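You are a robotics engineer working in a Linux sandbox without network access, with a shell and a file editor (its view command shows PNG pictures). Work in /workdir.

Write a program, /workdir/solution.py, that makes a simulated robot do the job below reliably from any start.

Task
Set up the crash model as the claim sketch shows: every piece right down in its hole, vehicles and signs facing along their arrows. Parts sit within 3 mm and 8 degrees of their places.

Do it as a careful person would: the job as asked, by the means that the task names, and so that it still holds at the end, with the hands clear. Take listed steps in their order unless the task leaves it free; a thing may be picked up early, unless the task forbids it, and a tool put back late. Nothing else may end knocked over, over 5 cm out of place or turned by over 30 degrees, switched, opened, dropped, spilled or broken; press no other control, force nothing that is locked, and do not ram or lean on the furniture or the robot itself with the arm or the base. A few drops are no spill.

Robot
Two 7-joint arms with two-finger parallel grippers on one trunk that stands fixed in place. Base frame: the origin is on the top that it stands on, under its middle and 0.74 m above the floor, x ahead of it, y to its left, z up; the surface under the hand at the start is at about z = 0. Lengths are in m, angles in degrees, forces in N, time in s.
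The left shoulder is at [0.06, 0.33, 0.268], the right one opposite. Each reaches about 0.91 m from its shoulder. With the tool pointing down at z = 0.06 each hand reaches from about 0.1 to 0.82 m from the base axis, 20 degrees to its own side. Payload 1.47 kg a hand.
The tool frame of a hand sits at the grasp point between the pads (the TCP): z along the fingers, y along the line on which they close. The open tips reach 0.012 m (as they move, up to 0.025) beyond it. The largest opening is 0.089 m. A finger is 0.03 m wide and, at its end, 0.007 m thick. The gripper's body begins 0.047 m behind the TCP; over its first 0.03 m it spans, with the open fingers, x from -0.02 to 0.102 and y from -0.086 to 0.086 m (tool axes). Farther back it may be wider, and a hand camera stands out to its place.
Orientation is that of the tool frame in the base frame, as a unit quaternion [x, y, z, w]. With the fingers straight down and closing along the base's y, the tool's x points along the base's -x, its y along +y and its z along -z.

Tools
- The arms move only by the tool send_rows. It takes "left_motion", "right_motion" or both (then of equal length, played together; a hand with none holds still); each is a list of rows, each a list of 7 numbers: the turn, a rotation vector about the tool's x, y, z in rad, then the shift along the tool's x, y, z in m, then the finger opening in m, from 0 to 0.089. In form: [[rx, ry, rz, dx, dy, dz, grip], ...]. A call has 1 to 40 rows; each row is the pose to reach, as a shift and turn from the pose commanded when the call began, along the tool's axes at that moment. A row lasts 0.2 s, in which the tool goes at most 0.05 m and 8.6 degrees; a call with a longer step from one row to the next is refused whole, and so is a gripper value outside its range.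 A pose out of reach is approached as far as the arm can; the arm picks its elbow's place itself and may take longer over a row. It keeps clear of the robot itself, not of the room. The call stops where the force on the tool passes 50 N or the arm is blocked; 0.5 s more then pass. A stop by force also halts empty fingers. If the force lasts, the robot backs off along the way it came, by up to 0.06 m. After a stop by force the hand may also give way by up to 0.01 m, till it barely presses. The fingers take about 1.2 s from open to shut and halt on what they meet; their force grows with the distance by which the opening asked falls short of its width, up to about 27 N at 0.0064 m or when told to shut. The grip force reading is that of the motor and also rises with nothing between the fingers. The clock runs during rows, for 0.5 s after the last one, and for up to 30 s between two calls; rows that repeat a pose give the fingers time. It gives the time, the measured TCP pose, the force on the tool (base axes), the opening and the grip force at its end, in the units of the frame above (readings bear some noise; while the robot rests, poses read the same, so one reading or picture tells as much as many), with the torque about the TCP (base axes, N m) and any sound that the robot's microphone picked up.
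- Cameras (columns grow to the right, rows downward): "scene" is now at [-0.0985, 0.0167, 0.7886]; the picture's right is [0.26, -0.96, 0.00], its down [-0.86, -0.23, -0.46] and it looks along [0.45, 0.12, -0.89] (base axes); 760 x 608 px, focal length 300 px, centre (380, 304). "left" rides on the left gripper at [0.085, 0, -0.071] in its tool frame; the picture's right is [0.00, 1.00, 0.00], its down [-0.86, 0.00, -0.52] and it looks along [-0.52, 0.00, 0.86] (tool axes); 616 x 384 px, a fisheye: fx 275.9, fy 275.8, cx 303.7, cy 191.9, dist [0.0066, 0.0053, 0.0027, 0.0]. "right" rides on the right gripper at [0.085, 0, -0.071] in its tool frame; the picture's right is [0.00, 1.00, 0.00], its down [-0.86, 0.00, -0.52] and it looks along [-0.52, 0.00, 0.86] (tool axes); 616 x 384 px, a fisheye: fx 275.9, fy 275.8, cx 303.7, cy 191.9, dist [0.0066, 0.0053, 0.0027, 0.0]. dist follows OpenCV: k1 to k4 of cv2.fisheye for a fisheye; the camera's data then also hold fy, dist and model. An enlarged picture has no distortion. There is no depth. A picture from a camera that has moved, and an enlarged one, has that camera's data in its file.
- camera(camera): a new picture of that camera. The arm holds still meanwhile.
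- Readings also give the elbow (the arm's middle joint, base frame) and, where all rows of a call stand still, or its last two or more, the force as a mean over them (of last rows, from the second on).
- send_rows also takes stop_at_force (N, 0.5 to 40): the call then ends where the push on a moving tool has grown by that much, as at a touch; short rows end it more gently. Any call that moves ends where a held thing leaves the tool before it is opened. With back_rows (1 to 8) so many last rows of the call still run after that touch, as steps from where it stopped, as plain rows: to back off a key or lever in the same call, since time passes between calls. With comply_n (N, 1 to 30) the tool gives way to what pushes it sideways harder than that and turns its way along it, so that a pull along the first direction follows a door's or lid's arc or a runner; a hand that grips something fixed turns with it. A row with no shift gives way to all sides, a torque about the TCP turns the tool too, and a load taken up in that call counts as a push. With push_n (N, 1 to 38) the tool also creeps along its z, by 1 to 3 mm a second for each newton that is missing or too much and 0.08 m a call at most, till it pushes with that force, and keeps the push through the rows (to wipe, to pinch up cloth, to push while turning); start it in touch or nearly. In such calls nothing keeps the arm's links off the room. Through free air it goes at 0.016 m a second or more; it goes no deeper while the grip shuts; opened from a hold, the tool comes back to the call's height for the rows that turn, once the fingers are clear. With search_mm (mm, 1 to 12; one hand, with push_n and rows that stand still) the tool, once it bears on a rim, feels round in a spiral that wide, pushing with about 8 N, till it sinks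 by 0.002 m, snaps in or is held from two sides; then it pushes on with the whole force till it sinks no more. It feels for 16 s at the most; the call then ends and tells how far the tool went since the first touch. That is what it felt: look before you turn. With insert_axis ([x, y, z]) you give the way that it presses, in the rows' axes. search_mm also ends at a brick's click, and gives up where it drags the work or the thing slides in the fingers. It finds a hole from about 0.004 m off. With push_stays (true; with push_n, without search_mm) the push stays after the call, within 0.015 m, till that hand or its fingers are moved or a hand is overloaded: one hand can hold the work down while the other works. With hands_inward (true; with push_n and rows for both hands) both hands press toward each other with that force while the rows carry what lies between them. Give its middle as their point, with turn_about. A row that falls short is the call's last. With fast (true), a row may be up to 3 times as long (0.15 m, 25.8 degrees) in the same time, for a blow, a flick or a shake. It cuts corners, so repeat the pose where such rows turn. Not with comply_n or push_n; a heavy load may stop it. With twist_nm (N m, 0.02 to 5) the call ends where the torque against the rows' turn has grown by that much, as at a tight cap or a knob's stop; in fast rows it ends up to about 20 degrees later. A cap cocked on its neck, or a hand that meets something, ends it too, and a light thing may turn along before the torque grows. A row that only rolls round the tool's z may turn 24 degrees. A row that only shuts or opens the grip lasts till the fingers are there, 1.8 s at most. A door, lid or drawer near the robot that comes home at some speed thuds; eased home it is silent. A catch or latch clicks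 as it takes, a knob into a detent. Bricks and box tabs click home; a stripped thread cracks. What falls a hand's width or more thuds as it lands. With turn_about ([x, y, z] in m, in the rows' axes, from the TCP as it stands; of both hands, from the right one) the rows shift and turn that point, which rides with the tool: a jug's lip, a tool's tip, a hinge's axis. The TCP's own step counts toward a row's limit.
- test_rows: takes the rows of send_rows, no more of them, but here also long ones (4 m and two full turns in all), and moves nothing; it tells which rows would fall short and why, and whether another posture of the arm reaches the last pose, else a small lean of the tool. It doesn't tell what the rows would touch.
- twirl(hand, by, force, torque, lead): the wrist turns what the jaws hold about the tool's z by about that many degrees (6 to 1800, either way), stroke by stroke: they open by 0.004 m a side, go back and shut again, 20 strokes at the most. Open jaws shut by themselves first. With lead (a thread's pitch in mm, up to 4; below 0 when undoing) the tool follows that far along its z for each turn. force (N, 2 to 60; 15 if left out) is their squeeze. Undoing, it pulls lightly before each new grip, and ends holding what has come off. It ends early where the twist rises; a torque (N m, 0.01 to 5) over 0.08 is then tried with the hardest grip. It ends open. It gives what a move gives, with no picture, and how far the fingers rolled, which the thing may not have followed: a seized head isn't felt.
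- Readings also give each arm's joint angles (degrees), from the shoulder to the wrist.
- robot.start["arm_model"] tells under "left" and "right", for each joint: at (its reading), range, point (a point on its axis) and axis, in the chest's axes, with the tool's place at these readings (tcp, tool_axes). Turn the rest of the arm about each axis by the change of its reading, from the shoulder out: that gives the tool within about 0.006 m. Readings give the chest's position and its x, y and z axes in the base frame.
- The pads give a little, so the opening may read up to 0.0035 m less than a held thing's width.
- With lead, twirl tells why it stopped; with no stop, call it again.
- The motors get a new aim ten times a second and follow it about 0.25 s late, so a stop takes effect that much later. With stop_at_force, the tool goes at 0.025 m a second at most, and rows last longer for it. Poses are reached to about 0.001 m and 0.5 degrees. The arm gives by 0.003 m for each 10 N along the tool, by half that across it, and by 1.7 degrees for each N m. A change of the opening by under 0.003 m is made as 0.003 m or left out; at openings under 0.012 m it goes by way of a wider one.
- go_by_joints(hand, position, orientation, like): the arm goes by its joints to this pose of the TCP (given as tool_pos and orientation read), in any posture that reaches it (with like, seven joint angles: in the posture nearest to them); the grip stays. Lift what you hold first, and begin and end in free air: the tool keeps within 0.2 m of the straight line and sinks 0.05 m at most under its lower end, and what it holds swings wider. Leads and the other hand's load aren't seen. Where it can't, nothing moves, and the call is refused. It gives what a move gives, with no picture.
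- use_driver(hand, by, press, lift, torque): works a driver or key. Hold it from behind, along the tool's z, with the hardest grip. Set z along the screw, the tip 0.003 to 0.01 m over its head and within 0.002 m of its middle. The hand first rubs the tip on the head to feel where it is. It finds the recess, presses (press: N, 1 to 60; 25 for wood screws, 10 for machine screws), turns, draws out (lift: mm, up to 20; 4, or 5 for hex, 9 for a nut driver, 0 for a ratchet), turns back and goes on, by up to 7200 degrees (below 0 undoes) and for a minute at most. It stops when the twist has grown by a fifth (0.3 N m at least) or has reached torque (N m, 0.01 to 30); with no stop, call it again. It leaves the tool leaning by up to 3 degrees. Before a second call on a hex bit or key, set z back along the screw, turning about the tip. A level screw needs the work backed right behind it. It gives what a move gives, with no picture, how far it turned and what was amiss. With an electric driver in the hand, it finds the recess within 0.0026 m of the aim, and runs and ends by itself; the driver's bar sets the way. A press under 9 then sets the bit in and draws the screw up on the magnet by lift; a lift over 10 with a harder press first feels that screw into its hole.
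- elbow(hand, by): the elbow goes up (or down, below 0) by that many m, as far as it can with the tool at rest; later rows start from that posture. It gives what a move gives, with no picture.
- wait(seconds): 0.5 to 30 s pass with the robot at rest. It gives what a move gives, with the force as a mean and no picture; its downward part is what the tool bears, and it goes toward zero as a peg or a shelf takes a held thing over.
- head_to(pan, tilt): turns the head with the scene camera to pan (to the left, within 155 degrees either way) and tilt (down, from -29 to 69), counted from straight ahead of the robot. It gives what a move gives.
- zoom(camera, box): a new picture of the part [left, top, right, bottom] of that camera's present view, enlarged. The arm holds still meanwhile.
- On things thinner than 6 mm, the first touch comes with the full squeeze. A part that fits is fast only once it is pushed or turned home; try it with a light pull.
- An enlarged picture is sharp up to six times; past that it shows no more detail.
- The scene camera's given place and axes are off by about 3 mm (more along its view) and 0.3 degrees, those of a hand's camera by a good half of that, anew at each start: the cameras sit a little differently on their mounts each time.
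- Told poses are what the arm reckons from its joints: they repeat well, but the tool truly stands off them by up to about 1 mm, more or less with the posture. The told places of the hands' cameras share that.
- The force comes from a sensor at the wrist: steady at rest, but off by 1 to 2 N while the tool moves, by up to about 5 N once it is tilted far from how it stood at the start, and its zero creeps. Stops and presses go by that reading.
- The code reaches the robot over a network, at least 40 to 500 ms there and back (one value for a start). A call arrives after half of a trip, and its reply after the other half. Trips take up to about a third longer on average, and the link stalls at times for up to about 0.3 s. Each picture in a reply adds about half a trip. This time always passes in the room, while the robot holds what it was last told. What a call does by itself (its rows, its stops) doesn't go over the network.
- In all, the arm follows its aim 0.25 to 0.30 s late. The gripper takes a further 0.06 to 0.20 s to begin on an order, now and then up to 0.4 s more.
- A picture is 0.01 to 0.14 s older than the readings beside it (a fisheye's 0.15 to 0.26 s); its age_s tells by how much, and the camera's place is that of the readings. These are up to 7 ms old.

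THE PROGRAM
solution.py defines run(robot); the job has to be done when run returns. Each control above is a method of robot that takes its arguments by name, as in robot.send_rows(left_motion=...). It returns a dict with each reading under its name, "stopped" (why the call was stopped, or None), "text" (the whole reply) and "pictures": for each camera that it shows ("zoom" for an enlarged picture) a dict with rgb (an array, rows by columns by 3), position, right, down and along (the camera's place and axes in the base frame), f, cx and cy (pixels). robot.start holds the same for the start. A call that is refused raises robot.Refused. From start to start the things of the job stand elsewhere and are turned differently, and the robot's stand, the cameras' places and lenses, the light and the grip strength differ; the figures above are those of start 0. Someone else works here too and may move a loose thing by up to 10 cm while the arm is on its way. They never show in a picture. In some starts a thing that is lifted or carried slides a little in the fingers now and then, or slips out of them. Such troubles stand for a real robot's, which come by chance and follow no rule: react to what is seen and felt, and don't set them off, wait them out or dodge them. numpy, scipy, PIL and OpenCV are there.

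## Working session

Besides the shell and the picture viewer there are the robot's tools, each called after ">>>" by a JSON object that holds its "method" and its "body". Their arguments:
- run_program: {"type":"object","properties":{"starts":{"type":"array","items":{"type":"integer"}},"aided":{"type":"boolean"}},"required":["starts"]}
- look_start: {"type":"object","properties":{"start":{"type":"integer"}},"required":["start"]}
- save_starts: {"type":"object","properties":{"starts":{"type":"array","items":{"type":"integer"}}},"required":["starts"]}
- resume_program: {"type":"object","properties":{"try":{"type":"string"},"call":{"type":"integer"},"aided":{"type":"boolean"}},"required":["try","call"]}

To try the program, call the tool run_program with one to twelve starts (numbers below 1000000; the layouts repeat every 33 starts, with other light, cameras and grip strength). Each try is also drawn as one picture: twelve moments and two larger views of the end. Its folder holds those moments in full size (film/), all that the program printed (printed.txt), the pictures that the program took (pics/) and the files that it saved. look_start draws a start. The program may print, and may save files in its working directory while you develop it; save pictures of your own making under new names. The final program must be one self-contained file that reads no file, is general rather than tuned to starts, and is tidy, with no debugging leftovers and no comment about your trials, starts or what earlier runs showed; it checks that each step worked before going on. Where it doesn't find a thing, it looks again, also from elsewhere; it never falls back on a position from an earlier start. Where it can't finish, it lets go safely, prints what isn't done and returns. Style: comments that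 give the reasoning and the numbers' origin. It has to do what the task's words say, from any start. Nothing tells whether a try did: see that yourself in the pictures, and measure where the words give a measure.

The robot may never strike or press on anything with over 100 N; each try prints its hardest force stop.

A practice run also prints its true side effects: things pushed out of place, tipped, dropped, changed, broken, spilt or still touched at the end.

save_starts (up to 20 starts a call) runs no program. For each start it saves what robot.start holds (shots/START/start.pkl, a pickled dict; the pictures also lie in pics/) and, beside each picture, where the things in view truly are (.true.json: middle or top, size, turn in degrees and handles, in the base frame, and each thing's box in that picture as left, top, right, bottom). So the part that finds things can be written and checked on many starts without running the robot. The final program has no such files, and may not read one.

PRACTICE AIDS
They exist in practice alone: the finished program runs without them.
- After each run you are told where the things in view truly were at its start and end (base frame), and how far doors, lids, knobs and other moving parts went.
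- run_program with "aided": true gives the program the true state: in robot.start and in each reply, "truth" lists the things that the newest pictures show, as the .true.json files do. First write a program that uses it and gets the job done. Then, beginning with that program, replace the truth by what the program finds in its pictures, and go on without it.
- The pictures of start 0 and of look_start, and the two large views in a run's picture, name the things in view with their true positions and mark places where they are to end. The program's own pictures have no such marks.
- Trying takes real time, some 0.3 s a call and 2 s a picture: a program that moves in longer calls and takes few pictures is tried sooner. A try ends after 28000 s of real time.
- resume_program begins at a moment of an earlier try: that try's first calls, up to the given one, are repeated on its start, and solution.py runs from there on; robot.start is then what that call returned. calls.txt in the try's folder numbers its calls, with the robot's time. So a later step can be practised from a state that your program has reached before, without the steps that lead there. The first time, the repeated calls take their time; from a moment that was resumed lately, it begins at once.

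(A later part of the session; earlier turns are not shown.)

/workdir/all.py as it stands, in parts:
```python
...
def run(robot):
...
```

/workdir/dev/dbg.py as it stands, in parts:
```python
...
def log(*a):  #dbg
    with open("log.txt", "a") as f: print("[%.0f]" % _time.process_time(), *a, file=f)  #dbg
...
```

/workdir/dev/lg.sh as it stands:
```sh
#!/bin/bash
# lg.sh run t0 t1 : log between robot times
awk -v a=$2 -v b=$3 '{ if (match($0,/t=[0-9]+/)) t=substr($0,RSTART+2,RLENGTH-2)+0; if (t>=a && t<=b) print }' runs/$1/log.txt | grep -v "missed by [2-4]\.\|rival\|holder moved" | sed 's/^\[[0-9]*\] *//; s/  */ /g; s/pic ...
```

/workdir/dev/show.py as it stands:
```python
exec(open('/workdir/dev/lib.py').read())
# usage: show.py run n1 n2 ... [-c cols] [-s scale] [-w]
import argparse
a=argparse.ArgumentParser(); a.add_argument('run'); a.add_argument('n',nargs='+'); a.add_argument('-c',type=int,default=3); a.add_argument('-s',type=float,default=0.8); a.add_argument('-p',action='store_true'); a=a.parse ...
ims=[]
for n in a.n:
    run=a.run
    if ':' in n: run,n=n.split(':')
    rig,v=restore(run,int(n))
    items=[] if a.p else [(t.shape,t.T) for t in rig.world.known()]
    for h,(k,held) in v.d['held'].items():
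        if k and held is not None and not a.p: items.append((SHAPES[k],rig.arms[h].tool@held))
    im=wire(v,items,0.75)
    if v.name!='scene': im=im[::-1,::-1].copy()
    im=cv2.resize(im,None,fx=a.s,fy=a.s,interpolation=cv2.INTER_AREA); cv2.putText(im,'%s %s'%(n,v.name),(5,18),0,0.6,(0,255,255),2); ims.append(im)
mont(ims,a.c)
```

>>> {"method": "run_program", "body": {"starts": [1,13,22,19,6,27], "aided": true}}

```text
start 1: the program ran to its end; ended at 874 s after 593 calls; force stops 0; side effects: none; picture: runs/016_start1/film.png
truly, at the start (base frame, m): model pickup middle [0.14, 0.063, 0.018], turned -26.0 degrees; model car middle [0.183, 0.424, 0.016], turned -158.0 degrees; model bus middle [0.364, 0.624, 0.022], turned -136.0 degrees; model van middle [0.091, -0.089, 0.019], turned 14.0 degrees; model barrel middle [0.16, 0.245, 0.016], turned 91.0 degrees; model barrel middle [0.409, -0.336, 0.016], turned 112.0 degrees; model hydrant middle [0.491, 0.482, 0.018], turned -95.0 degrees; impact marker middle [0.322, -0.194, 0.04], turned -88.0 degrees; stop sign middle [0.38, -0.135, 0.046], turned -88.0 degrees; stop sign middle [0.375, 0.377, 0.046], turned -90.0 degrees; speed limit sign middle [0.375, 0.487, 0.046], turned -90.0 degrees; school sign middle [0.288, -0.311, 0.039], turned -71.0 degrees; model street lamp middle [0.442, -0.188, 0.05], turned -88.0 degrees; model tree middle [0.174, -0.16, 0.035], turned -73.0 degrees; model tree middle [0.468, 0.393, 0.035], turned 110.0 degrees; model piece holder middle [0.347, -0.188, 0.009], turned -88.0 degrees
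truly, at the end (base frame, m): model pickup middle [0.32, 0.087, 0.029], turned 15.0 degrees; model car middle [0.328, 0.16, 0.027], turned -90.0 degrees; model bus middle [0.438, 0.142, 0.033], turned 180.0 degrees; model van middle [0.372, -0.005, 0.031], turned 90.0 degrees; model barrel middle [0.245, 0.098, 0.027], turned -180.0 degrees; model barrel middle [0.328, 0.23, 0.027], turned 1.0 degrees; model hydrant middle [0.28, 0.186, 0.029], turned 92.0 degrees; impact marker middle [0.382, 0.108, 0.042], turned 90.0 degrees; stop sign middle [0.42, 0.186, 0.048], turned 90.0 degrees; stop sign middle [0.28, 0.048, 0.048], turned -90.0 degrees; speed limit sign middle [0.28, 0.27, 0.048], turned -179.0 degrees; school sign middle [0.42, -0.03, 0.05], turned 0.0 degrees; model street lamp middle [0.42, 0.048, 0.052], turned 180.0 degrees; model tree middle [0.455, 0.23, 0.046], turned -89.0 degrees; model tree middle [0.245, -0.005, 0.046], turned -3.0 degrees; lollipop middle [0.499, -0.74, 0.167], turned -180.0 degrees
The model is set up.

start 13: the program ran to its end; ended at 1006 s after 637 calls; force stops 0; side effects: none; picture: runs/016_start13/film.png
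truly, at the start (base frame, m): model pickup middle [0.367, -0.316, 0.014], turned 68.0 degrees; model car middle [0.142, 0.487, 0.014], turned -82.0 degrees; model bus middle [0.333, 0.603, 0.022], turned -66.0 degrees; model van middle [0.13, -0.215, 0.019], turned 86.0 degrees; model barrel middle [0.469, 0.499, 0.016], turned -167.0 degrees; model barrel middle [0.093, -0.139, 0.016], turned 60.0 degrees; model hydrant middle [0.118, 0.151, 0.018], turned 17.0 degrees; impact marker middle [0.324, -0.184, 0.04], turned -92.0 degrees; stop sign middle [0.387, -0.13, 0.046], turned -92.0 degrees; stop sign middle [0.349, 0.41, 0.046], turned -81.0 degrees; speed limit sign middle [0.331, 0.518, 0.046], turned -81.0 degrees; school sign middle [0.51, -0.354, 0.039], turned 89.0 degrees; model street lamp middle [0.444, -0.187, 0.05], turned -92.0 degrees; model tree middle [0.488, -0.293, 0.035], turned -32.0 degrees; model tree middle [0.434, 0.492, 0.035], turned -68.0 degrees; model piece holder middle [0.35, -0.18, 0.009], turned -92.0 degrees
truly, at the end (base frame, m): model pickup middle [0.32, 0.087, 0.029], turned 15.0 degrees; model car middle [0.328, 0.16, 0.027], turned -90.0 degrees; model bus middle [0.438, 0.142, 0.033], turned -180.0 degrees; model van middle [0.372, -0.005, 0.031], turned 90.0 degrees; model barrel middle [0.245, 0.098, 0.027], turned 0.0 degrees; model barrel middle [0.328, 0.23, 0.027], turned 1.0 degrees; model hydrant middle [0.28, 0.186, 0.029], turned 90.0 degrees; impact marker middle [0.382, 0.108, 0.042], turned 0.0 degrees; stop sign middle [0.28, 0.048, 0.048], turned -89.0 degrees; stop sign middle [0.42, 0.186, 0.048], turned 91.0 degrees; speed limit sign middle [0.28, 0.27, 0.048], turned 180.0 degrees; school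 sign middle [0.42, -0.03, 0.05], turned 0.0 degrees; model street lamp middle [0.42, 0.048, 0.052], turned 180.0 degrees; model tree middle [0.245, -0.005, 0.046], turned 90.0 degrees; model tree middle [0.455, 0.23, 0.046], turned -180.0 degrees; lollipop middle [0.499, -0.74, 0.167], turned -180.0 degrees
The model is set up.

start 22: the program ran to its end; ended at 854 s after 558 calls; force stops 0; side effects: none; picture: runs/016_start22/film.png
truly, at the start (base frame, m): model pickup middle [0.114, -0.199, 0.018], turned -46.0 degrees; model car middle [0.119, -0.056, 0.016], turned 102.0 degrees; model bus middle [0.318, 0.394, 0.022], turned 123.0 degrees; model van middle [0.286, -0.578, 0.019], turned 65.0 degrees; model barrel middle [0.153, 0.151, 0.016], turned -39.0 degrees; model barrel middle [0.359, -0.29, 0.016], turned -8.0 degrees; model hydrant middle [0.145, 0.081, 0.018], turned 178.0 degrees; impact marker middle [0.315, -0.4, 0.04], turned -90.0 degrees; stop sign middle [0.375, -0.343, 0.046], turned -90.0 degrees; stop sign middle [0.375, 0.177, 0.046], turned -90.0 degrees; speed limit sign middle [0.375, 0.287, 0.046], turned -90.0 degrees; school sign middle [0.4, -0.521, 0.039], turned 178.0 degrees; model street lamp middle [0.435, -0.398, 0.05], turned -90.0 degrees; model tree middle [0.113, -0.481, 0.035], turned -81.0 degrees; model tree middle [0.397, 0.374, 0.035], turned 13.0 degrees; crossroads board middle [0.35, -0.08, 0.01], turned -90.0 degrees
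truly, at the end (base frame, m): model pickup middle [0.32, -0.113, 0.029], turned 15.0 degrees; model car middle [0.328, -0.04, 0.027], turned -89.0 degrees; model bus middle [0.438, -0.058, 0.033], turned 180.0 degrees; model van middle [0.372, -0.205, 0.031], turned 90.0 degrees; model barrel middle [0.245, -0.102, 0.027], turned 90.0 degrees; model barrel middle [0.328, 0.03, 0.027], turned 0.0 degrees; model hydrant middle [0.28, -0.014, 0.029], turned 178.0 degrees; impact marker middle [0.382, -0.092, 0.042], turned 0.0 degrees; stop sign middle [0.42, -0.014, 0.048], turned 89.0 degrees; stop sign middle [0.28, -0.152, 0.048], turned -91.0 degrees; speed limit sign middle [0.28, 0.07, 0.048], turned 180.0 degrees; school sign middle [0.42, -0.23, 0.05], turned 0.0 degrees; model street lamp middle [0.42, -0.152, 0.052], turned -90.0 degrees; model tree middle [0.245, -0.205, 0.046], turned 2.0 degrees; model tree middle [0.455, 0.03, 0.046], turned 179.0 degrees
The model is set up.

start 19: the program ran to its end; ended at 960 s after 694 calls; force stops 0; side effects: none; picture: runs/016_start19/film.png
truly, at the start (base frame, m): model pickup middle [0.167, -0.035, 0.018], turned 116.0 degrees; model car middle [0.104, 0.123, 0.016], turned 0.0 degrees; model bus middle [0.176, 0.359, 0.022], turned 102.0 degrees; model van middle [0.221, -0.329, 0.014], turned -179.0 degrees; model barrel middle [0.38, 0.334, 0.016], turned -91.0 degrees; model barrel middle [0.234, -0.094, 0.016], turned -32.0 degrees; model hydrant middle [0.204, 0.565, 0.018], turned 6.0 degrees; impact marker middle [0.315, -0.2, 0.04], turned -90.0 degrees; stop sign middle [0.375, -0.143, 0.046], turned -90.0 degrees; stop sign middle [0.375, 0.377, 0.046], turned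 -90.0 degrees; speed limit sign middle [0.375, 0.487, 0.046], turned -90.0 degrees; school sign middle [0.353, -0.348, 0.039], turned 140.0 degrees; model street lamp middle [0.435, -0.198, 0.05], turned -90.0 degrees; model tree middle [0.282, -0.384, 0.035], turned -65.0 degrees; model tree middle [0.447, 0.568, 0.035], turned 149.0 degrees; leaflet middle [0.609, 0.378, 0.133], turned -92.0 degrees
truly, at the end (base frame, m): model pickup middle [0.32, 0.087, 0.029], turned 15.0 degrees; model car middle [0.328, 0.16, 0.027], turned -90.0 degrees; model bus middle [0.438, 0.142, 0.033], turned -180.0 degrees; model van middle [0.372, -0.005, 0.031], turned 90.0 degrees; model barrel middle [0.348, 0.324, 0.009], turned -72.0 degrees; model barrel middle [0.245, 0.098, 0.027], turned 1.0 degrees; model hydrant middle [0.28, 0.186, 0.029], turned -90.0 degrees; impact marker middle [0.382, 0.108, 0.042], turned 180.0 degrees; stop sign middle [0.28, 0.048, 0.048], turned -91.0 degrees; stop sign middle [0.42, 0.186, 0.048], turned 89.0 degrees; speed limit sign middle [0.28, 0.27, 0.048], turned 179.0 degrees; school sign middle [0.42, -0.03, 0.05], turned -1.0 degrees; model street lamp middle [0.42, 0.048, 0.052], turned 179.0 degrees; model tree middle [0.245, -0.005, 0.046], turned -178.0 degrees; model tree middle [0.455, 0.23, 0.046], turned 3.0 degrees; lollipop middle [0.499, -0.74, 0.167], turned -180.0 degrees
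Not in place: barrel

start 6: the program ran to its end; ended at 986 s after 635 calls; force stops 0; side effects: none; picture: runs/016_start6/film.png
truly, at the start (base frame, m): model pickup middle [0.059, -0.197, 0.018], turned 167.0 degrees; model car middle [0.392, 0.575, 0.016], turned 151.0 degrees; model bus middle [0.116, 0.524, 0.022], turned -1.0 degrees; model van middle [0.498, -0.119, 0.014], turned -60.0 degrees; model barrel middle [0.166, 0.401, 0.016], turned -115.0 degrees; model barrel middle [0.399, -0.316, 0.016], turned 127.0 degrees; model hydrant middle [0.488, 0.493, 0.018], turned -177.0 degrees; impact marker middle [0.315, -0.2, 0.04], turned -90.0 degrees; stop sign middle [0.375, -0.143, 0.046], turned -90.0 degrees; stop sign middle [0.359, 0.356, 0.046], turned -90.0 degrees; speed limit sign middle [0.36, 0.466, 0.046], turned -90.0 degrees; school sign middle [0.325, -0.341, 0.039], turned 143.0 degrees; model street lamp middle [0.435, -0.198, 0.05], turned -90.0 degrees; model tree middle [0.085, -0.087, 0.035], turned 48.0 degrees; model tree middle [0.215, 0.55, 0.035], turned 139.0 degrees; claim sketch middle [0.624, -0.105, 0.133], turned -90.0 degrees
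truly, at the end (base frame, m): model pickup middle [0.32, 0.087, 0.029], turned 15.0 degrees; model car middle [0.328, 0.16, 0.027], turned -90.0 degrees; model bus middle [0.438, 0.142, 0.033], turned -180.0 degrees; model van middle [0.372, -0.005, 0.031], turned 90.0 degrees; model barrel middle [0.328, 0.23, 0.027], turned 90.0 degrees; model barrel middle [0.245, 0.098, 0.027], turned -90.0 degrees; model hydrant middle [0.28, 0.186, 0.029], turned 90.0 degrees; impact marker middle [0.382, 0.108, 0.042], turned -90.0 degrees; stop sign middle [0.28, 0.048, 0.048], turned -90.0 degrees; stop sign middle [0.42, 0.186, 0.048], turned 90.0 degrees; speed limit sign middle [0.28, 0.27, 0.048], turned -179.0 degrees; school sign middle [0.42, -0.03, 0.05], turned 1.0 degrees; model street lamp middle [0.42, 0.048, 0.052], turned 180.0 degrees; model tree middle [0.245, -0.005, 0.046], turned 1.0 degrees; model tree middle [0.455, 0.23, 0.046], turned -180.0 degrees; lollipop middle [0.499, -0.74, 0.167], turned -180.0 degrees
The model is set up.

start 27: the program ran to its end; ended at 1215 s after 930 calls; force stops 0; side effects: none; picture: runs/016_start27/film.png
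truly, at the start (base frame, m): model pickup middle [0.25, -0.461, 0.018], turned 150.0 degrees; model car middle [0.213, 0.432, 0.014], turned -147.0 degrees; model bus middle [0.111, 0.176, 0.022], turned 114.0 degrees; model van middle [0.183, -0.323, 0.014], turned -65.0 degrees; model barrel middle [0.458, 0.459, 0.016], turned -74.0 degrees; model barrel middle [0.485, -0.209, 0.016], turned 126.0 degrees; model hydrant middle [0.182, 0.352, 0.008], turned 95.0 degrees; impact marker middle [0.311, -0.301, 0.04], turned -89.0 degrees; stop sign middle [0.37, -0.243, 0.046], turned -89.0 degrees; stop sign middle [0.38, 0.267, 0.046], turned -86.0 degrees; speed limit sign middle [0.372, 0.377, 0.046], turned -86.0 degrees; school sign middle [0.492, -0.406, 0.039], turned 118.0 degrees; model street lamp middle [0.43, -0.297, 0.05], turned -89.0 degrees; model tree middle [0.446, -0.549, 0.013], turned -4.0 degrees; model tree middle [0.452, 0.237, 0.035], turned 54.0 degrees; crossroads board middle [0.35, 0.02, 0.01], turned -90.0 degrees
truly, at the end (base frame, m): model pickup middle [0.32, -0.013, 0.029], turned 15.0 degrees; model car middle [0.328, 0.06, 0.027], turned -90.0 degrees; model bus middle [0.438, 0.042, 0.033], turned -180.0 degrees; model van middle [0.372, -0.105, 0.031], turned 89.0 degrees; model barrel middle [0.245, -0.002, 0.027], turned -1.0 degrees; model barrel middle [0.328, 0.13, 0.027], turned -90.0 degrees; model hydrant middle [0.18, -0.16, 0.008], turned 121.0 degrees; impact marker middle [0.382, 0.008, 0.042], turned -90.0 degrees; stop sign middle [0.28, -0.052, 0.048], turned -90.0 degrees; stop sign middle [0.42, 0.086, 0.048], turned 90.0 degrees; speed limit sign middle [0.28, 0.17, 0.048], turned 180.0 degrees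; school sign middle [0.42, -0.13, 0.05], turned 0.0 degrees; model street lamp middle [0.42, -0.052, 0.052], turned 0.0 degrees; model tree middle [0.245, -0.105, 0.046], turned 178.0 degrees; model tree middle [0.455, 0.13, 0.046], turned -88.0 degrees
Not in place: hydrant
```

```bash
cd /workdir; cat > dev/sum.sh <<'EOF'
#!/bin/bash
# sum.sh run... : one line per move
for r in "$@"; do echo "== $r"; grep -h "MOVE\|in hand\|sits?\|pushed\|SETBACK\|no way\|no plan\|REVIEW\|END\|unwound\|stopped\|FAULT\|searched" /workdir/runs/$r/log.txt | sed 's/^\[[0-9]*\] *//' | awk '/^MOVE/{s=$0; sub(/tip \[[^]]*\] /,"",s); sub(/^MOVE /,"",s); printf "\n%s:",s; next} /in hand/{printf " %s",$4; next} /pushed/{printf " L%s",$3; next} /sits/{ if ($0 !~ /scene/) {for(i=1;i<=NF;i++) if($i=="share") printf " C%s",$(i+1)}; next} /^no plan/{if ($0!=last) printf " [%s]",$0; last=$0; next} {printf " [%s]",substr($0,1,70)}'; echo; done
EOF
chmod +x dev/sum.sh; dev/sum.sh 016_start19 016_start27
```

```text
== 016_start19

car up 1.00 right w24 lean 10/11 cost 2.6 -> OWN t=229: 0.86 0.83 0.80 L0.3 C0.72
pickup up 1.00 right w26 lean -0/0 cost 2.7 -> OWN t=273: 0.84 0.81 0.89 L-0.5 C0.87
van up -0.09 left w72 lean 45/44 cost 8.5 -> flat [ 0.  -1.  -0.1] t=307: 0.91 0.84 [stopped: send_rows stopped in row 6 (left hand): the force on the tool]
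van up -0.10 left w72 lean 55/-40 cost 11.2 -> OWN t=357: 0.87 0.82 0.87 L0.5 C0.88
bus up 0.96 left w28 lean 36/20 cost 18.2 -> OWN t=397: [unwound [ 27.  35.   6.  73.  18. 106.  33.]] [no way] [unwound [-44. -28.  -0. 105.  -0. 104.   0.]] [no way] [no way] 0.81 0.91 0.87 L0.1 C0.89
bus up 1.00 right w24 lean -0/0 cost 2.0 -> OWN t=457: 0.84 0.88 0.86 L0.3 C0.89
marker up 1.00 right w14 lean -20/-20 cost 3.2 -> OWN t=493: 0.98 0.88 0.87 L-0.4 C0.96
hydrant up 1.00 left w15 lean -20/-20 cost 4.9 -> OWN t=527: 0.94 0.93 0.93 L6.8 L-2.9 C0.99
barrel up 1.00 left w15 lean -10/-10 cost 3.9 -> OWN t=573: 0.93 0.90 0.90 L0.1 C0.87
barrel up 1.00 left w15 lean -10/-10 cost 4.5 -> OWN t=604: [SETBACK the barrel didn't come between the pads]
barrel up 1.00 left w15 lean -10/-10 cost 3.0 -> OWN t=618: [SETBACK there is no grip on the barrel] [no plan for barrel]
stop sign up 1.00 left w5 lean -0/-0 cost 2.1 -> OWN t=621: 0.81 0.72 0.85 L0.5 C0.85
stop sign up 1.00 left w5 lean -10/-10 cost 2.3 -> OWN t=657: 0.82 0.85 0.91 L-0.1 C0.92
speed sign up 1.00 left w5 lean -20/-20 cost 2.7 -> OWN t=697: 0.83 0.76 0.80 L-0.4 C0.92
school sign up 1.00 left w5 lean 10/10 cost 2.7 -> OWN t=738: 0.83 0.78 0.72 L-1.2 C0.91
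tree up 1.00 left w32 lean -20/-20 cost 4.1 -> OWN t=778: 0.88 0.87 0.89 L7.6 0.91 L9.3 0.90 L0.4 C0.91
tree up 1.00 left w32 lean -9/-10 cost 3.5 -> OWN t=840: 0.84 [searched: 0.59 -> 0.88] 0.88 0.90 0.83 L7.8 0.84 L10.2 0.84 L0.9 C0.97
lamp up 1.00 left w13 lean -10/-10 cost 3.3 -> OWN t=906: 0.90 0.78 0.93 L-0.5 C0.93 [REVIEW t=944] [REVIEW t=950] [REVIEW t=950] [REVIEW t=950] [END ['barrel'] 949.9]
== 016_start27

car up -0.15 left w68 lean 59/-40 cost 14.9 -> OWN t=225: 0.82 0.74 0.89 L-0.1 C0.90
pickup up 1.00 right w24 lean -20/-20 cost 4.2 -> OWN t=263: 0.90 0.84 0.86 L0.3 C0.88 [no plan for van]
bus up 0.96 right w24 lean -17/0 cost 2.3 -> OWN t=305: 0.93 0.93 0.93 L0.1 C0.94
marker up 1.00 right w14 lean -20/-20 cost 3.2 -> OWN t=348: 0.97 0.93 0.92 L0.1 C0.96
van up -0.09 left w72 lean -35/-34 cost 8.2 -> flat [ 0.   1.  -0.1] t=381: 0.83 0.89 [stopped: send_rows stopped in row 6 (left hand): the force on the tool]
van up -0.10 left w27 lean -6/-6 cost 3.0 -> flat [ 0.   1.  -0.1] t=424: [no way] 0.83 0.84 [stopped: send_rows stopped in row 6 (left hand): the force on the tool]
van up -0.09 left w72 lean -35/60 cost 11.0 -> OWN t=460: 0.77 0.79 0.85 L0.4 C0.88
hydrant up 0.89 left w15 lean -43/-20 cost 5.6 -> OWN t=506: 0.94 0.93 [stopped: send_rows stopped in row 6 (left hand): the force on the tool]
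hydrant up -0.03 left w16 lean -18/-18 cost 5.2 -> flat [-1.  0. -0.] t=549: 0.94 0.92 [stopped: send_rows stopped in row 6 (left hand): the force on the tool]
hydrant up -0.03 left w15 lean -9/-9 cost 4.9 -> flat [-1. -0. -0.] t=581: 0.94 0.94 [stopped: send_rows stopped in row 6 (left hand): the force on the tool]
hydrant up -0.03 left w15 lean -8/-8 cost 4.9 -> flat [ 0.  1. -0.] t=608: 0.90 0.95 [stopped: send_rows stopped in row 6 (left hand): the force on the tool]
hydrant up -0.03 left w15 lean -8/-8 cost 4.9 -> flat [ 1.  0. -0.] t=636: 0.90 0.94 [stopped: send_rows stopped in row 6 (left hand): the force on the tool]
hydrant up -0.03 left w15 lean -8/-8 cost 4.9 -> flat [ 1. -0. -0.] t=665: 0.92 0.96 [stopped: send_rows stopped in row 6 (left hand): the force on the tool]
hydrant up -0.03 left w15 lean -8/-8 cost 4.9 -> flat [ 1.  0. -0.] t=694: 0.91 0.94 [stopped: send_rows stopped in row 6 (left hand): the force on the tool]
hydrant up -0.03 left w15 lean -8/-8 cost 4.9 -> flat [ 1.  0. -0.] t=724: 0.91 0.95 [stopped: send_rows stopped in row 6 (left hand): the force on the tool]
hydrant up -0.03 left w15 lean -8/-8 cost 5.0 -> flat [ 1.  0. -0.] t=753: 0.91 0.94 [stopped: send_rows stopped in row 6 (left hand): the force on the tool]
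hydrant up -0.03 left w15 lean -8/-8 cost 5.0 -> flat [ 1. -0. -0.] t=782: 0.93 0.94 [stopped: send_rows stopped in row 6 (left hand): the force on the tool]
hydrant up -0.03 left w15 lean -8/-8 cost 5.0 -> flat [ 1. -0. -0.] t=810: 0.92 0.96 [stopped: send_rows stopped in row 6 (left hand): the force on the tool]
hydrant up -0.03 left w15 lean -8/-8 cost 5.0 -> flat [ 1.  0. -0.] t=839: 0.91 0.94 [stopped: send_rows stopped in row 6 (left hand): the force on the tool]
barrel up 1.00 left w15 lean -10/-10 cost 3.5 -> OWN t=867: 0.88 0.92 0.91 L-0.9 C0.92
barrel up 1.00 left w15 lean -20/-20 cost 3.7 -> OWN t=905: 0.89 0.73 0.91 L-0.3 C0.93
stop sign up 1.00 left w5 lean 10/10 cost 2.1 -> OWN t=943: 0.84 0.83 0.80 L0.8 C0.92
stop sign up 1.00 left w5 lean -10/-10 cost 2.3 -> OWN t=977: 0.90 0.79 0.84 L-0.7 C0.94
speed sign up 1.00 left w5 lean -10/-10 cost 2.6 -> OWN t=1010: 0.93 0.85 0.91 L-0.4 C0.94
school sign up 1.00 right w5 lean -10/-10 cost 2.9 -> OWN t=1046: 0.87 0.82 0.80 L1.4 C0.80
tree up 1.00 right w32 lean -20/-20 cost 3.6 -> OWN t=1088: 0.95 0.91 0.93 L0.6 C0.92
tree up 0.21 right w32 lean 58/-20 cost 7.2 -> OWN t=1127: 0.92 0.90 0.91 L0.5 C0.91
lamp up 1.00 right w13 lean -20/-20 cost 3.3 -> OWN t=1169: 0.95 0.97 0.94 L-0.6 C0.96 [REVIEW t=1203] [REVIEW t=1209] [REVIEW t=1209] [REVIEW t=1209] [END ['hydrant'] 1208.7]
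```

```bash
cd /workdir; dev/sum.sh 016_start1 016_start13 016_start22 016_start6 | cut -c1-230 | grep -v ": 0\.[789][0-9] 0\.[789][0-9] 0\.[789][0-9] L-\?[01]\.[0-9] C0\.[789][0-9]$"; bash dev/lg.sh 016_start19 604 620 | cut -c1-200
```

```text
== 016_start1

barrel up 1.00 left w15 lean -20/-20 cost 3.9 -> OWN t=421: 0.89 0.93 0.89 L6.7 L-0.6 C0.91
stop sign up 1.00 right w5 lean 20/20 cost 2.8 -> OWN t=553: [searched: 0.54 -> 0.74] 0.74 0.76 0.77 L-18.6 C0.21 [SETBACK the stop sign didn't stay]
stop sign up -0.09 left w27 lean -35/60 cost 12.8 -> OWN t=606: 0.86 0.93 0.84 L2.0 L2.2 C0.92
tree up 1.00 left w32 lean -20/-20 cost 3.6 -> OWN t=773: 0.88 0.91 0.92 L8.0 0.91 L7.9 0.90 L0.2 C0.90
lamp up 1.00 left w13 lean -10/-10 cost 3.3 -> OWN t=829: 0.97 0.84 0.92 L0.4 C0.93 [REVIEW t=866] [END [] 872.1]
== 016_start13

car up 0.00 left w68 lean 60/-30 cost 15.5 -> OWN t=155: [unwound [-47. -28.   1. 105.   1. 104.  -1.]] [no way] [SETBACK the car didn't come between the pads]
car up 0.00 left w20 lean -30/-31 cost 3.9 -> flat [ 0.   1.  -0.2] t=191: [SETBACK the car is not where it was]
pickup up -0.11 right w24 lean 6/7 cost 4.1 -> flat [ 0.   1.  -0.1] t=258: 0.79 0.74 [stopped: send_rows stopped in row 6 (right hand): the force on the too]
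pickup up -0.11 left w74 lean 56/-40 cost 14.1 -> OWN t=299: 0.86 0.71 0.78 [SETBACK the pickup won't go in] 0.80 [stopped: send_rows stopped in row 6 (left hand): the force on the tool]
van up 0.94 left w24 lean 40/60 cost 6.4 -> OWN t=415: [no way] 0.85 0.89 0.87 L0.8 C0.83
stop sign up 1.00 left w5 lean 0/0 cost 2.1 -> OWN t=691: 0.76 [searched: 0.58 -> 0.46] 0.58 0.79 L0.6 C0.94
school sign up 1.00 right w5 lean -0/0 cost 2.8 -> OWN t=822: 0.85 [searched: 0.68 -> 0.47] 0.68 0.69 L0.5 C0.79
lamp up 1.00 left w13 lean -10/-10 cost 3.3 -> OWN t=955: 0.95 0.81 0.94 L-0.5 C0.93 [REVIEW t=996] [END [] 1002.6]
== 016_start22

lamp up 1.00 right w13 lean -20/-20 cost 3.3 -> OWN t=811: 0.97 0.94 0.87 L-0.3 C0.85 [REVIEW t=846] [END [] 851.8]
== 016_start6

pickup up 1.00 left w26 lean 60/60 cost 7.5 -> hole t=262: [no way] [no way] [SETBACK there is no grip on the pickup] [no plan for pickup]
van up -0.09 right w27 lean 12/11 cost 4.8 -> flat [ 0.  -1.  -0.1] t=273: 0.90 0.81 [stopped: send_rows stopped in row 6 (right hand): the force on the too]
stop sign up 1.00 left w5 lean -0/0 cost 2.1 -> OWN t=600: [searched: 0.58 -> 0.43] 0.58 0.75 0.83 L0.5 C0.96
lamp up 1.00 left w13 lean -10/-10 cost 3.3 -> OWN t=942: 0.93 0.80 0.91 L-0.7 C0.95 [REVIEW t=978] [END [] 983.7]
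#100l t=604 refit board share 0.95 [-0.52 -0.03 -0.17] [ 0.03 -0.08 -0.09]
sits? barrel left share 0.87 [0.1 0.06 0.31] [ 0.67 -0.79 -0.19]
truth: err [-0.3 -1.3 -0.4] yaw -1 tilt 0/0 z 0.027
MOVE barrel up 1.00 left w15 tip [ 0. -9. 7.] lean -10/-10 cost 4.5 -> OWN t=604
posture off [ 12. -0. -11. -1. -5. 1. 4.] links 93 mm
bearings left [ 0.73 -1.57 0.33] 0.3 deg
#101l t=609 refit board share 0.99 [-1.03 -1.33 0.18] [-0.19 0.14 -0.06]
refit holder share 0.80 [ 1.47 -0.1 -0.08] [0.68 0.05 0.2 ]
examined barrel as barrel 0.91 [379.5 331.5 16.1] moved 3.3 up 1.00 gap 0.0 plain
trued 0.91 -> 0.88 [ 0.02 -0.03 -0.24]
truth: err [-0.5 -2.4 -0.2] yaw -7 tilt 0/0 z 0.016
replan barrel up 1.00 left w15 tip [ 1. -6. 8.] lean -10/-10 cost 2.9 -> OWN
gripped True gap 0.0 of 15.0 off [-0.45 -0.45 0.05]
SETBACK the barrel didn't come between the pads
MOVE barrel up 1.00 left w15 tip [ 1. -6. 8.] lean -10/-10 cost 3.0 -> OWN t=618
posture off [ 11. -1. -11. -0. -5. 1. 3.] links 93 mm
```

```bash
cd /workdir; bash dev/lg.sh 016_start19 397 456 | cut -c1-220; bash dev/lg.sh 016_start27 506 530 | cut -c1-200
```

```text
#75l t=397 refit board share 0.93 [-0.48 -0.12 0.11] [-0.05 -0.08 0.18]
refit holder share 0.89 [ 2.35 1.25 -0.14] [-0.1 -0.03 0.53]
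sits? van left share 0.88 [ 0.17 -0.07 0.27] [-0.04 0.09 0.14]
truth: err [-0.4 -0. -1.1] yaw -0 tilt 0/0 z 0.031
MOVE bus up 0.96 left w28 tip [-15. 0. 7.] lean 36/20 cost 18.2 -> OWN t=397
test of 38 + 2 left hand would fall short: row ..40 (row 39: the arm would meet the robot's body; short by 0.066 m and 0.0 degrees; no clear posture reaches the
test of 38 + 2 left hand would fall short: row ..40 (row 39: the arm would meet the robot's body; short by 0.066 m and 0.0 degrees; no clear posture reaches the
test of 38 + 2 left hand would fall short: row ..40 (row 39: the arm would meet the robot's body; short by 0.066 m and 0.0 degrees; no clear posture reaches the
unwound [ 27. 35. 6. 73. 18. 106. 33.]
test of 37 + 2 left hand would fall short: row ..39 (row 38: the arm would meet the robot's body; short by 0.026 m and 0.0 degrees; no clear posture reaches the
test of 38 + 2 left hand would fall short: row ..40 (row 39: the arm would meet the robot's body; short by 0.026 m and 0.0 degrees; no clear posture reaches the
test of 38 + 2 left hand would fall short: row ..40 (row 39: the arm would meet the robot's body; short by 0.026 m and 0.0 degrees; no clear posture reaches the
no way
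replan bus up 0.96 right w24 tip [10. 0. 30.] lean 56/40 cost 6.8 -> hole
posture off [ 34. -3. -20. -0. -11. 1. 14.] links 100 mm
test of 36 + 2 right hand would fall short: row ..38 (row 37: the arm would meet the robot's body; short by 0.018 m and 0.0 degrees; no clear posture reaches th
test of 32 + 2 right hand would fall short: row ..34 (row 33: the arm would meet the robot's body; short by 0.018 m and 0.0 degrees; no clear posture reaches th
test of 32 + 2 right hand would fall short: row ..34 (row 33: the arm would meet the robot's body; short by 0.018 m and 0.0 degrees; no clear posture reaches th
unwound [-44. -28. -0. 105. -0. 104. 0.]
test of 37 + 2 right hand would fall short: row 38 (row 38: the arm would meet the robot's body; short by 0.016 m and 0.0 degrees; no clear posture reaches the 
test of 34 + 2 right hand would fall short: row 35 (row 35: the arm would meet the robot's body; short by 0.016 m and 0.0 degrees; no clear posture reaches the 
test of 31 + 2 right hand would fall short: row 32 (row 32: the arm would meet the robot's body; short by 0.016 m and 0.0 degrees; no clear posture reaches the 
no way
replan bus up 0.96 left w24 tip [11. 0. 31.] lean 66/50 cost 7.9 -> hole
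test of 22 + 2 left hand would fall short: row ..24 (row 23: the arm would meet the robot's body; short by 0.012 m and 0.0 degrees; another posture of the arm r
test of 35 + 2 left hand would fall short: row ..37 (row 36: the arm would meet the robot's body; short by 0.012 m and 0.0 degrees; another posture of the arm r
test of 38 + 2 left hand would fall short: row ..40 (row 22: the arm would meet the other arm; short by 0.013 m and 1.0 degrees; another posture of the arm reac
no way
replan bus up 0.96 right w28 tip [-15. 0. 12.] lean 56/40 cost 18.3 -> hole
posture off [-4. 0. 5. 1. 2. 2. -4.] links 48 mm
bearings left [-1.3 -0.1 0. ] 0.3 deg
#76r t=427 refit holder share 0.90 [-0.21 -0.19 0.09] [ 0.3 -0.13 -0.14]
examined bus as bus 0.89 [175.7 359.2 21.7] moved 0.5 up 0.96 gap 0.1 plain
truth: err [-0.3 0.2 -0.3] yaw -0 tilt 17/16 z 0.022
replan bus up 0.96 right w28 tip [-15. 0. 12.] lean 57/40 cost 18.2 -> hole
gripped True gap 27.6 of 28.0 off [ 0.05 -0.49 -0.03]
#77r t=437 in hand: share 0.81 moved [ 0.25 -0.07 0.22] [ 0.05 0.25 -0.24]
truth: err [0.2 0.4 0.8] yaw -0 tilt 17/16 z 0.066
put bus up 0.96 right w28 tip [-15. -0. 12.] lean 57/40 cost 2.1 -> hole
posture off [ 4. 0. -4. 0. 1. -1. -0.] links 100 mm
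#78r t=442 in hand: share 0.91 moved [ 0.11 0.21 -0.84] [-0.61 0.18 -0.08]
truth: err [ 0.3 -0.6 -0. ] yaw -0 tilt 1/1 z 0.116
refit board share 0.96 [ 0.19 -0.2 0.27] [-0.29 -0.12 0.02]
#79r t=446 in hand: share 0.87 moved [0.28 0.19 0.83] [ 0.58 -0.32 0.16]
truth: err [ 0.2 -0.4 -0.1] yaw 0 tilt 1/1 z 0.054
refit board share 0.94 [-0.04 0.06 0.05] [ 0.05 -0.06 -0.03]
pushed: left 0.1 drift [ 0.34 0.68 -11.86] [ 0.11 -0.25 0.04] force [-0.8, -0.8, 7.3]
eased [-0.4 -0.5 0. ] [0.8, 1.4, 2.8]
bearings right [-0.62 -0.97 -0.97] 0.1 deg
#105l t=506 refit board share 0.97 [0.12 0.15 0. ] [-0.06 0.09 -0.02]
sits? van left share 0.88 [-0.04 -0.02 0.01] [-0.25 0.05 -1.13]
truth: err [ 0.7 0.9 -0. ] yaw 1 tilt 0/0 z 0.031
MOVE hydrant up 0.89 left w15 tip [-6. 9. 13.] lean -43/-20 cost 5.6 -> OWN t=506
posture off [ 52. -2. -52. -0. -6. -1. 7.] links 100 mm
#106l t=515 refit holder share 0.97 [-0.52 2.81 -0.03] [0.19 0.59 0.55]
examined hydrant as hydrant 0.89 [183. 352.9 7.8] moved 12.3 up -0.03 gap 0.2 plain
truth: err [ 1. 0.9 -0.2] yaw 19 tilt 92/92 z 0.008
replan hydrant up -0.03 left w16 tip [-3. -0. 13.] lean -28/-28 cost 9.9 -> flat [-1. -0. -0.]
posture off [ 21. -1. -23. -0. -8. 1. 8.] links 63 mm
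#107l t=522 refit holder share 0.98 [0.15 0.01 0.09] [ 0.03 0.07 -0.12]
examined hydrant as hydrant 0.94 [183. 353. 7.8] moved 0.2 up -0.03 gap 0.2 plain
truth: err [ 1. 1. -0.2] yaw -1 tilt 92/92 z 0.008
replan hydrant up -0.03 left w16 tip [-3. 0. 13.] lean -28/-28 cost 8.4 -> flat [-1. 0. -0.]
gripped True gap 16.0 of 16.0 off [ 0.29 -0.39 0.1 ]
```

```bash
cd /workdir; bash dev/lg.sh 016_start19 619 622 | cut -c1-200 | head -12; echo; bash dev/lg.sh 016_start1 553 600 | grep -v "refit\|posture off" | cut -c1-170 | head -34;  echo; bash dev/lg.sh 016_start13 155 345 | grep -v "refit\|posture off\|trued\|still there\|test of" | cut -c1-170 | head -70
```

```text
#102l t=621 refit board share 0.98 [-0.31 0.41 0.03] [ 0.06 0.02 -0.06]
refit holder share 0.72 [-0.46 0.21 0.08] [-0.19 -0.03 0.27]
examined barrel as barrel 0.92 [346.5 322.2 8.7] moved 35.1 up -0.08 gap -0.1 plain
truth: err [-1.5 -1.8 -0.3] yaw 5 tilt 95/95 z 0.009
SETBACK there is no grip on the barrel
no plan for barrel
MOVE stop sign up 1.00 left w5 tip [ 0. -0. 37.] lean -0/-0 cost 2.1 -> OWN t=621
posture off [-5. -0. 6. 0. -3. 0. 2.] links 100 mm
bearings left [-1.24 0.16 0.62] 0.2 deg

sits? stop sign right share 0.90 [-0.1 -0. 0.13] [0.03 0.22 0.27]
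truth: err [-0.7 1.1 0.4] yaw -0 tilt 0/0 z 0.048
MOVE stop sign up 1.00 right w5 tip [ 0. -5. 38.] lean 20/20 cost 2.8 -> OWN t=553
examined stop sign as stop sign 0.95 [374.4 378.1 46.2] moved 1.7 up 1.00 gap 0.1 
trued 0.95 -> 0.95 [0.01 0.03 0.01]
truth: err [-0.6 1. 0.2] yaw 0 tilt 0/0 z 0.046
replan stop sign up 1.00 right w5 tip [ 0. -5. 38.] lean 20/19 cost 1.3 -> OWN
gripped True gap 4.9 of 5.0 off [-0.16 -0.52 -0.25]
#83r t=566 searched: 0.54 -> 0.74
in hand: share 0.74 moved [ 8.24 0.71 -25.35] [ 0.96 -9.2 0.13]
truth: err [ -0.3 -2.1 -25.3] yaw 0 tilt 9/0 z 0.091
put stop sign up 0.99 right w5 tip [-0. -3. 64.] lean 20/28 cost 0.7 -> OWN
#84r t=572 in hand: share 0.76 moved [ 0.7 0.42 -0.5 ] [ 0.75 -0.69 -0.01]
truth: err [ -0.2 0.6 -25.9] yaw -0 tilt 1/9 z 0.159
#85r t=576 in hand: share 0.77 moved [-0.74 0.18 -0.39] [ 0.97 0.85 -1.08]
truth: err [ -0.8 1.2 -27. ] yaw -0 tilt 1/10 z 0.096
pushed: left -18.6 drift [ 0.4 -0.9 -29.8] [0. 0. 0.] force [-1.8, -2.7, 9.4]
eased [-0.1 0.2 0. ] [-0.1, 0.1, 0.0]
sits? stop sign right share 0.21 [ 0.91 -0.99 0.41] [-1.96 -1.41 1.04]
examined stop sign as stop sign 0.35 [258.8 32.4 57.9] moved 38.5 up -1.00 gap 0.1 
SETBACK the stop sign didn't stay
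bearings right [-1.7 -0.4 -1.3] 0.1 deg
#87s t=593 still there? board 0.86 [ 0.94 0.07 -0.22]
still there? holder 0.82 [-0.06 1.95 0.02]
still there? holder 0.90 [ 1.98 -1.21 0.03]
still there? sketch 0.83 [ 2.2 -0.52 0.33]
still there? leaflet 0.83 [1.97 0.98 0.38]
#88s t=593 #89s t=593 #90s t=593 #91s t=593 #92s t=593 #93s t=593 #94s t=593 #95s t=593 #96s t=593 #97s t=593 #98s t=593 #99s t=593 found stop sign scene 0.88 [253. 9. 27
bearings left [ 1.64 0.65 -0.03] 0.2 deg

examined pickup as pickup 0.87 [ 366.4 -315.7 14.1] moved 3.2 up -0.11 gap 0.1 plain
#32r t=155 examined school sign as school sign 0.90 [ 509.7 -354.2 38.8] moved 3.2 up 1.00 gap -0.3 plain
examined tree as tree 0.84 [ 488.2 -293.4 34.3] moved 3.4 up 1.00 gap 0.1 plain
MOVE car up 0.00 left w68 tip [0. 1. 9.] lean 60/-30 cost 15.5 -> OWN t=155
unwound [-47. -28. 1. 105. 1. 104. -1.]
no way
replan car up 0.00 left w20 tip [ 8. 11. 13.] lean -30/-31 cost 5.4 -> flat [ 0. 1. -0.2]
bearings right [ 2.3 -0.5 1.4] 0.7 deg
examined car as car 0.84 [141.5 486.9 13.8] moved 0.4 up 0.00 gap -0.3 plain
truth: err [-0.5 -0.1 -0.2] yaw -1 tilt 90/90 z 0.014
replan car up 0.00 left w20 tip [ 8. 11. 13.] lean -30/-31 cost 3.9 -> flat [ 0. 1. -0.2]
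gripped True gap 0.0 of 20.0 off [ 0.18 -0.15 0.3 ]
SETBACK the car didn't come between the pads
MOVE car up 0.00 left w20 tip [ 8. 11. 13.] lean -30/-31 cost 3.9 -> flat [ 0. 1. -0.2] t=191
examined car as car 0.00 [141.1 487.3 14.4] moved 0.8 up 0.01 gap -0.0 plain
SETBACK the car is not where it was
#49l t=211 found car left 0.80 [149. 566. 15.] up -0.02
examined car as car 0.87 [148.4 566.2 13.8] moved 1.5 up 0.00 gap -0.4 plain
MOVE car up 0.00 left w68 tip [0. 1. 9.] lean 60/-30 cost 13.8 -> OWN t=215
examined car as car 0.85 [149.3 566. 13.9] moved 0.9 up -0.00 gap -0.2 plain
truth: err [ 0.3 -0. -0.1] yaw 0 tilt 90/90 z 0.014
replan car up -0.00 left w68 tip [0. 1. 9.] lean 60/-30 cost 12.3 -> OWN
gripped True gap 68.0 of 68.0 off [-0.55 0.82 -0.04]
#52l t=234 in hand: share 0.86 moved [0.21 0.45 0.14] [-0.12 -0.1 0.44]
truth: err [ 0.1 -0.3 -0.1] yaw 0 tilt 90/90 z 0.059
put car up -0.00 left w68 tip [-0. 1. 9.] lean 60/-30 cost 2.3 -> OWN
#53l t=241 in hand: share 0.85 moved [ 0.26 -0.44 -0.16] [-0.11 0. -0.06]
truth: err [-0.5 -0.4 -0.5] yaw -1 tilt 0/0 z 0.113
#54l t=247 in hand: share 0.85 moved [ 0. -0.14 0.03] [-0.03 -0.25 0.03]
truth: err [ 0.1 0. -0.2] yaw -0 tilt 1/0 z 0.049
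pushed: left -0.1 drift [ -0.36 -0.1 -12.54] [-0.25 0.36 -0.05] force [-0.5, -1.4, 7.6]
eased [-0.5 0.3 0.1] [2.6, -3.0, -1.2]
bearings left [-2.32 1.07 -0.35] 0.1 deg
sits? car left share 0.84 [-0.01 -0.05 -0.12] [ 0.44 -0.34 0.29]
truth: err [ 0.3 -0.5 0. ] yaw -0 tilt 0/0 z 0.027
MOVE pickup up -0.11 right w24 tip [ 0. 5. 15.] lean 6/7 cost 4.1 -> flat [ 0. 1. -0.1] t=258
bearings left [-0.4 -1.8 1.9] 0.3 deg
bearings right [1.43 1.5 1.21] 0.3 deg
examined pickup as pickup 0.75 [ 367. -316.1 13.8] moved 0.7 up -0.11 gap -0.2 plain
truth: err [-0. -0.1 -0.2] yaw -0 tilt 96/96 z 0.014
replan pickup up -0.11 right w24 tip [ 0. 5. 15.] lean 6/7 cost 1.9 -> flat [ 0. 1. -0.1]
gripped True gap 24.0 of 24.0 off [-0.46 -0.59 -0.35]
#57r t=282 in hand: share 0.79 moved [ 0.04 0.2 -0.08] [-0.05 0.19 0.27]
truth: err [ 0.2 -0.6 -0.2] yaw 0 tilt 96/96 z 0.059
put pickup up -0.11 right w24 tip [-1. 5. 15.] lean -6/-7 cost 0.0 -> flat [ 0. 1. -0.1]
#58r t=288 in hand: share 0.74 moved [0.1 0.16 0.12] [ 0.18 0.22 -0.11]
truth: err [ 0.7 -0.8 -0.3] yaw -0 tilt 97/96 z 0.119
stopped: send_rows stopped in row 6 (right hand): the force on the tool changed by as much as was asked; the commanded pose now lies on the row's line, as far a
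examined pickup as pickup 0.80 [400.9 12.5 34. ] moved 0.9 up -0.11 gap -0.0 plain
truth: err [ 0.9 0.5 -0. ] yaw 0 tilt 96/96 z 0.034
MOVE pickup up -0.11 left w74 tip [ 0. -0. 13.] lean 56/-40 cost 14.1 -> OWN t=299
bearings right [ 1.2 -1.1 -1.5] 0.4 deg
examined pickup as pickup 0.84 [400.3 10.6 33.6] moved 2.0 up -0.11 gap -0.5 plain
truth: err [ 0.3 -1.4 -0.4] yaw 0 tilt 96/96 z 0.034
replan pickup up -0.11 left w74 tip [ 0. -0. 13.] lean 56/-40 cost 12.4 -> OWN
gripped True gap 74.0 of 74.0 off [-0.56 -0. 0.16]
#61l t=326 in hand: share 0.86 moved [-0.08 0.01 0.35] [0.09 0.4 0.02]
truth: err [-0.2 -1.4 0.4] yaw 0 tilt 97/96 z 0.079
put pickup up -0.12 left w74 tip [ 0. -0. 13.] lean 56/-40 cost 4.1 -> OWN
#62l t=335 in hand: share 0.71 moved [-0.16 -0.39 0.47] [-0.39 2.82 0.01]
truth: err [-0.3 -0.4 -1.4] yaw 0 tilt 3/0 z 0.116
#63l t=340 in hand: share 0.78 moved [ 0.63 -0.08 -0.11] [ 0.06 -1.97 -0.24]
truth: err [-0.1 -0.9 -1.6] yaw -1 tilt 2/3 z 0.051
SETBACK the pickup won't go in
put pickup up 1.00 left w74 tip [ 1. 1. 13.] lean -43/-41 cost 1.0 -> flat [0. 0. 1.]
missed by 85.1 mm 29.5 deg [ 51. 64. -60. 74. -120. -95. 175.]
missed by 110.9 mm 0.5 deg [ 52. 62. -60. 75. -121. -95. 175.]
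```

```bash
cd /workdir; python dev/show.py 016_start19 101 102 016_start1:83 016_start1:84 016_start13:62 016_start13:63 -c 3 -s 0.8; grep -A8 "picture 63 " runs/016_start13/log.txt | cut -c1-150;  bash dev/lg.sh 016_start13 341 414 | grep -v "refit\|trued\|still there" | cut -c1-190 | head -40
```

```text
[87]   picture 63 left t=340
[87]   in hand: share 0.78 moved [ 0.63 -0.08 -0.11] [ 0.06 -1.97 -0.24]
[87]       truth: err [-0.1 -0.9 -1.6] yaw -1 tilt 2/3 z 0.051
[87]     refit board share 0.37 [-0.19  1.39  0.46] [ 0.25  0.17 -0.02]
[87] SETBACK the pickup won't go in
[88]   put pickup up 1.00 left w74 tip [ 1.  1. 13.] lean -43/-41 cost 1.0 -> flat [0. 0. 1.]
[88]   missed by 85.1 mm 29.5 deg [  51.   64.  -60.   74. -120.  -95.  175.]
[88]   missed by 110.9 mm 0.5 deg [  52.   62.  -60.   75. -121.  -95.  175.]
[88]   test of 33 + 2 left hand would fall short: row ..35 (row 9: joint 7 at its end (1 is at the shoulder); short by 0.022 m and 4.0 degrees; anothe
#64l t=365 in hand: share 0.80 moved [0.19 0.42 0.85] [ 0.19 -0.69 -0.05]
truth: err [-1.3 -0.8 -0.9] yaw 0 tilt 1/1 z 0.124
stopped: send_rows stopped in row 6 (left hand): the force on the tool changed by as much as was asked; the commanded pose now lies on the row's line, as far al
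examined pickup as pickup 0.86 [399.9 12.1 37.8] moved 0.4 up 1.00 gap -0.3 plain
truth: err [-1.1 0.1 -0.2] yaw -0 tilt 0/0 z 0.038
MOVE pickup up 1.00 left w26 tip [0. 0. 8.] lean 0/-0 cost 2.7 -> OWN t=377
posture off [-8. 0. 8. -0. -2. 0. 1.] links 100 mm
examined pickup as pickup 0.80 [400.8 11.3 37.8] moved 1.2 up 1.00 gap -0.2 plain
truth: err [-0.3 -0.7 -0.1] yaw -1 tilt 0/0 z 0.038
replan pickup up 1.00 left w24 tip [-7. 0. 18.] lean -0/0 cost 1.2 -> OWN
gripped True gap 24.0 of 24.0 off [-0.33 -0.21 0.01]
#67l t=394 in hand: share 0.89 moved [ 0.26 -0.11 -0.25] [-0.16 0.09 -0.04]
truth: err [ 0.6 -1.1 -0.8] yaw -1 tilt 0/0 z 0.083
put pickup up 1.00 left w24 tip [-7. -0. 18.] lean -0/-0 cost 0.1 -> OWN
posture off [-23. -1. 22. -0. 8. 0. -7.] links 100 mm
#68l t=399 in hand: share 0.76 moved [0.51 0.2 0.1 ] [0.05 0.2 0.04]
truth: err [-0. 0.3 -0. ] yaw -0 tilt 0/0 z 0.114
#69l t=404 in hand: share 0.89 moved [ 0.06 -0.06 -0.21] [ 0.01 -0.34 0.1 ]
truth: err [-0.3 -0.6 -0.8] yaw -0 tilt 0/0 z 0.051
pushed: left -0.5 drift [ 0.47 0.22 -12.37] [ 0.03 -0.23 -0. ] force [0.0, 0.2, 6.9]
eased [-0.5 0.4 0. ] [2.8, -1.4, -0.5]
bearings left [-1.63 0.82 -0.36] 0.1 deg
```

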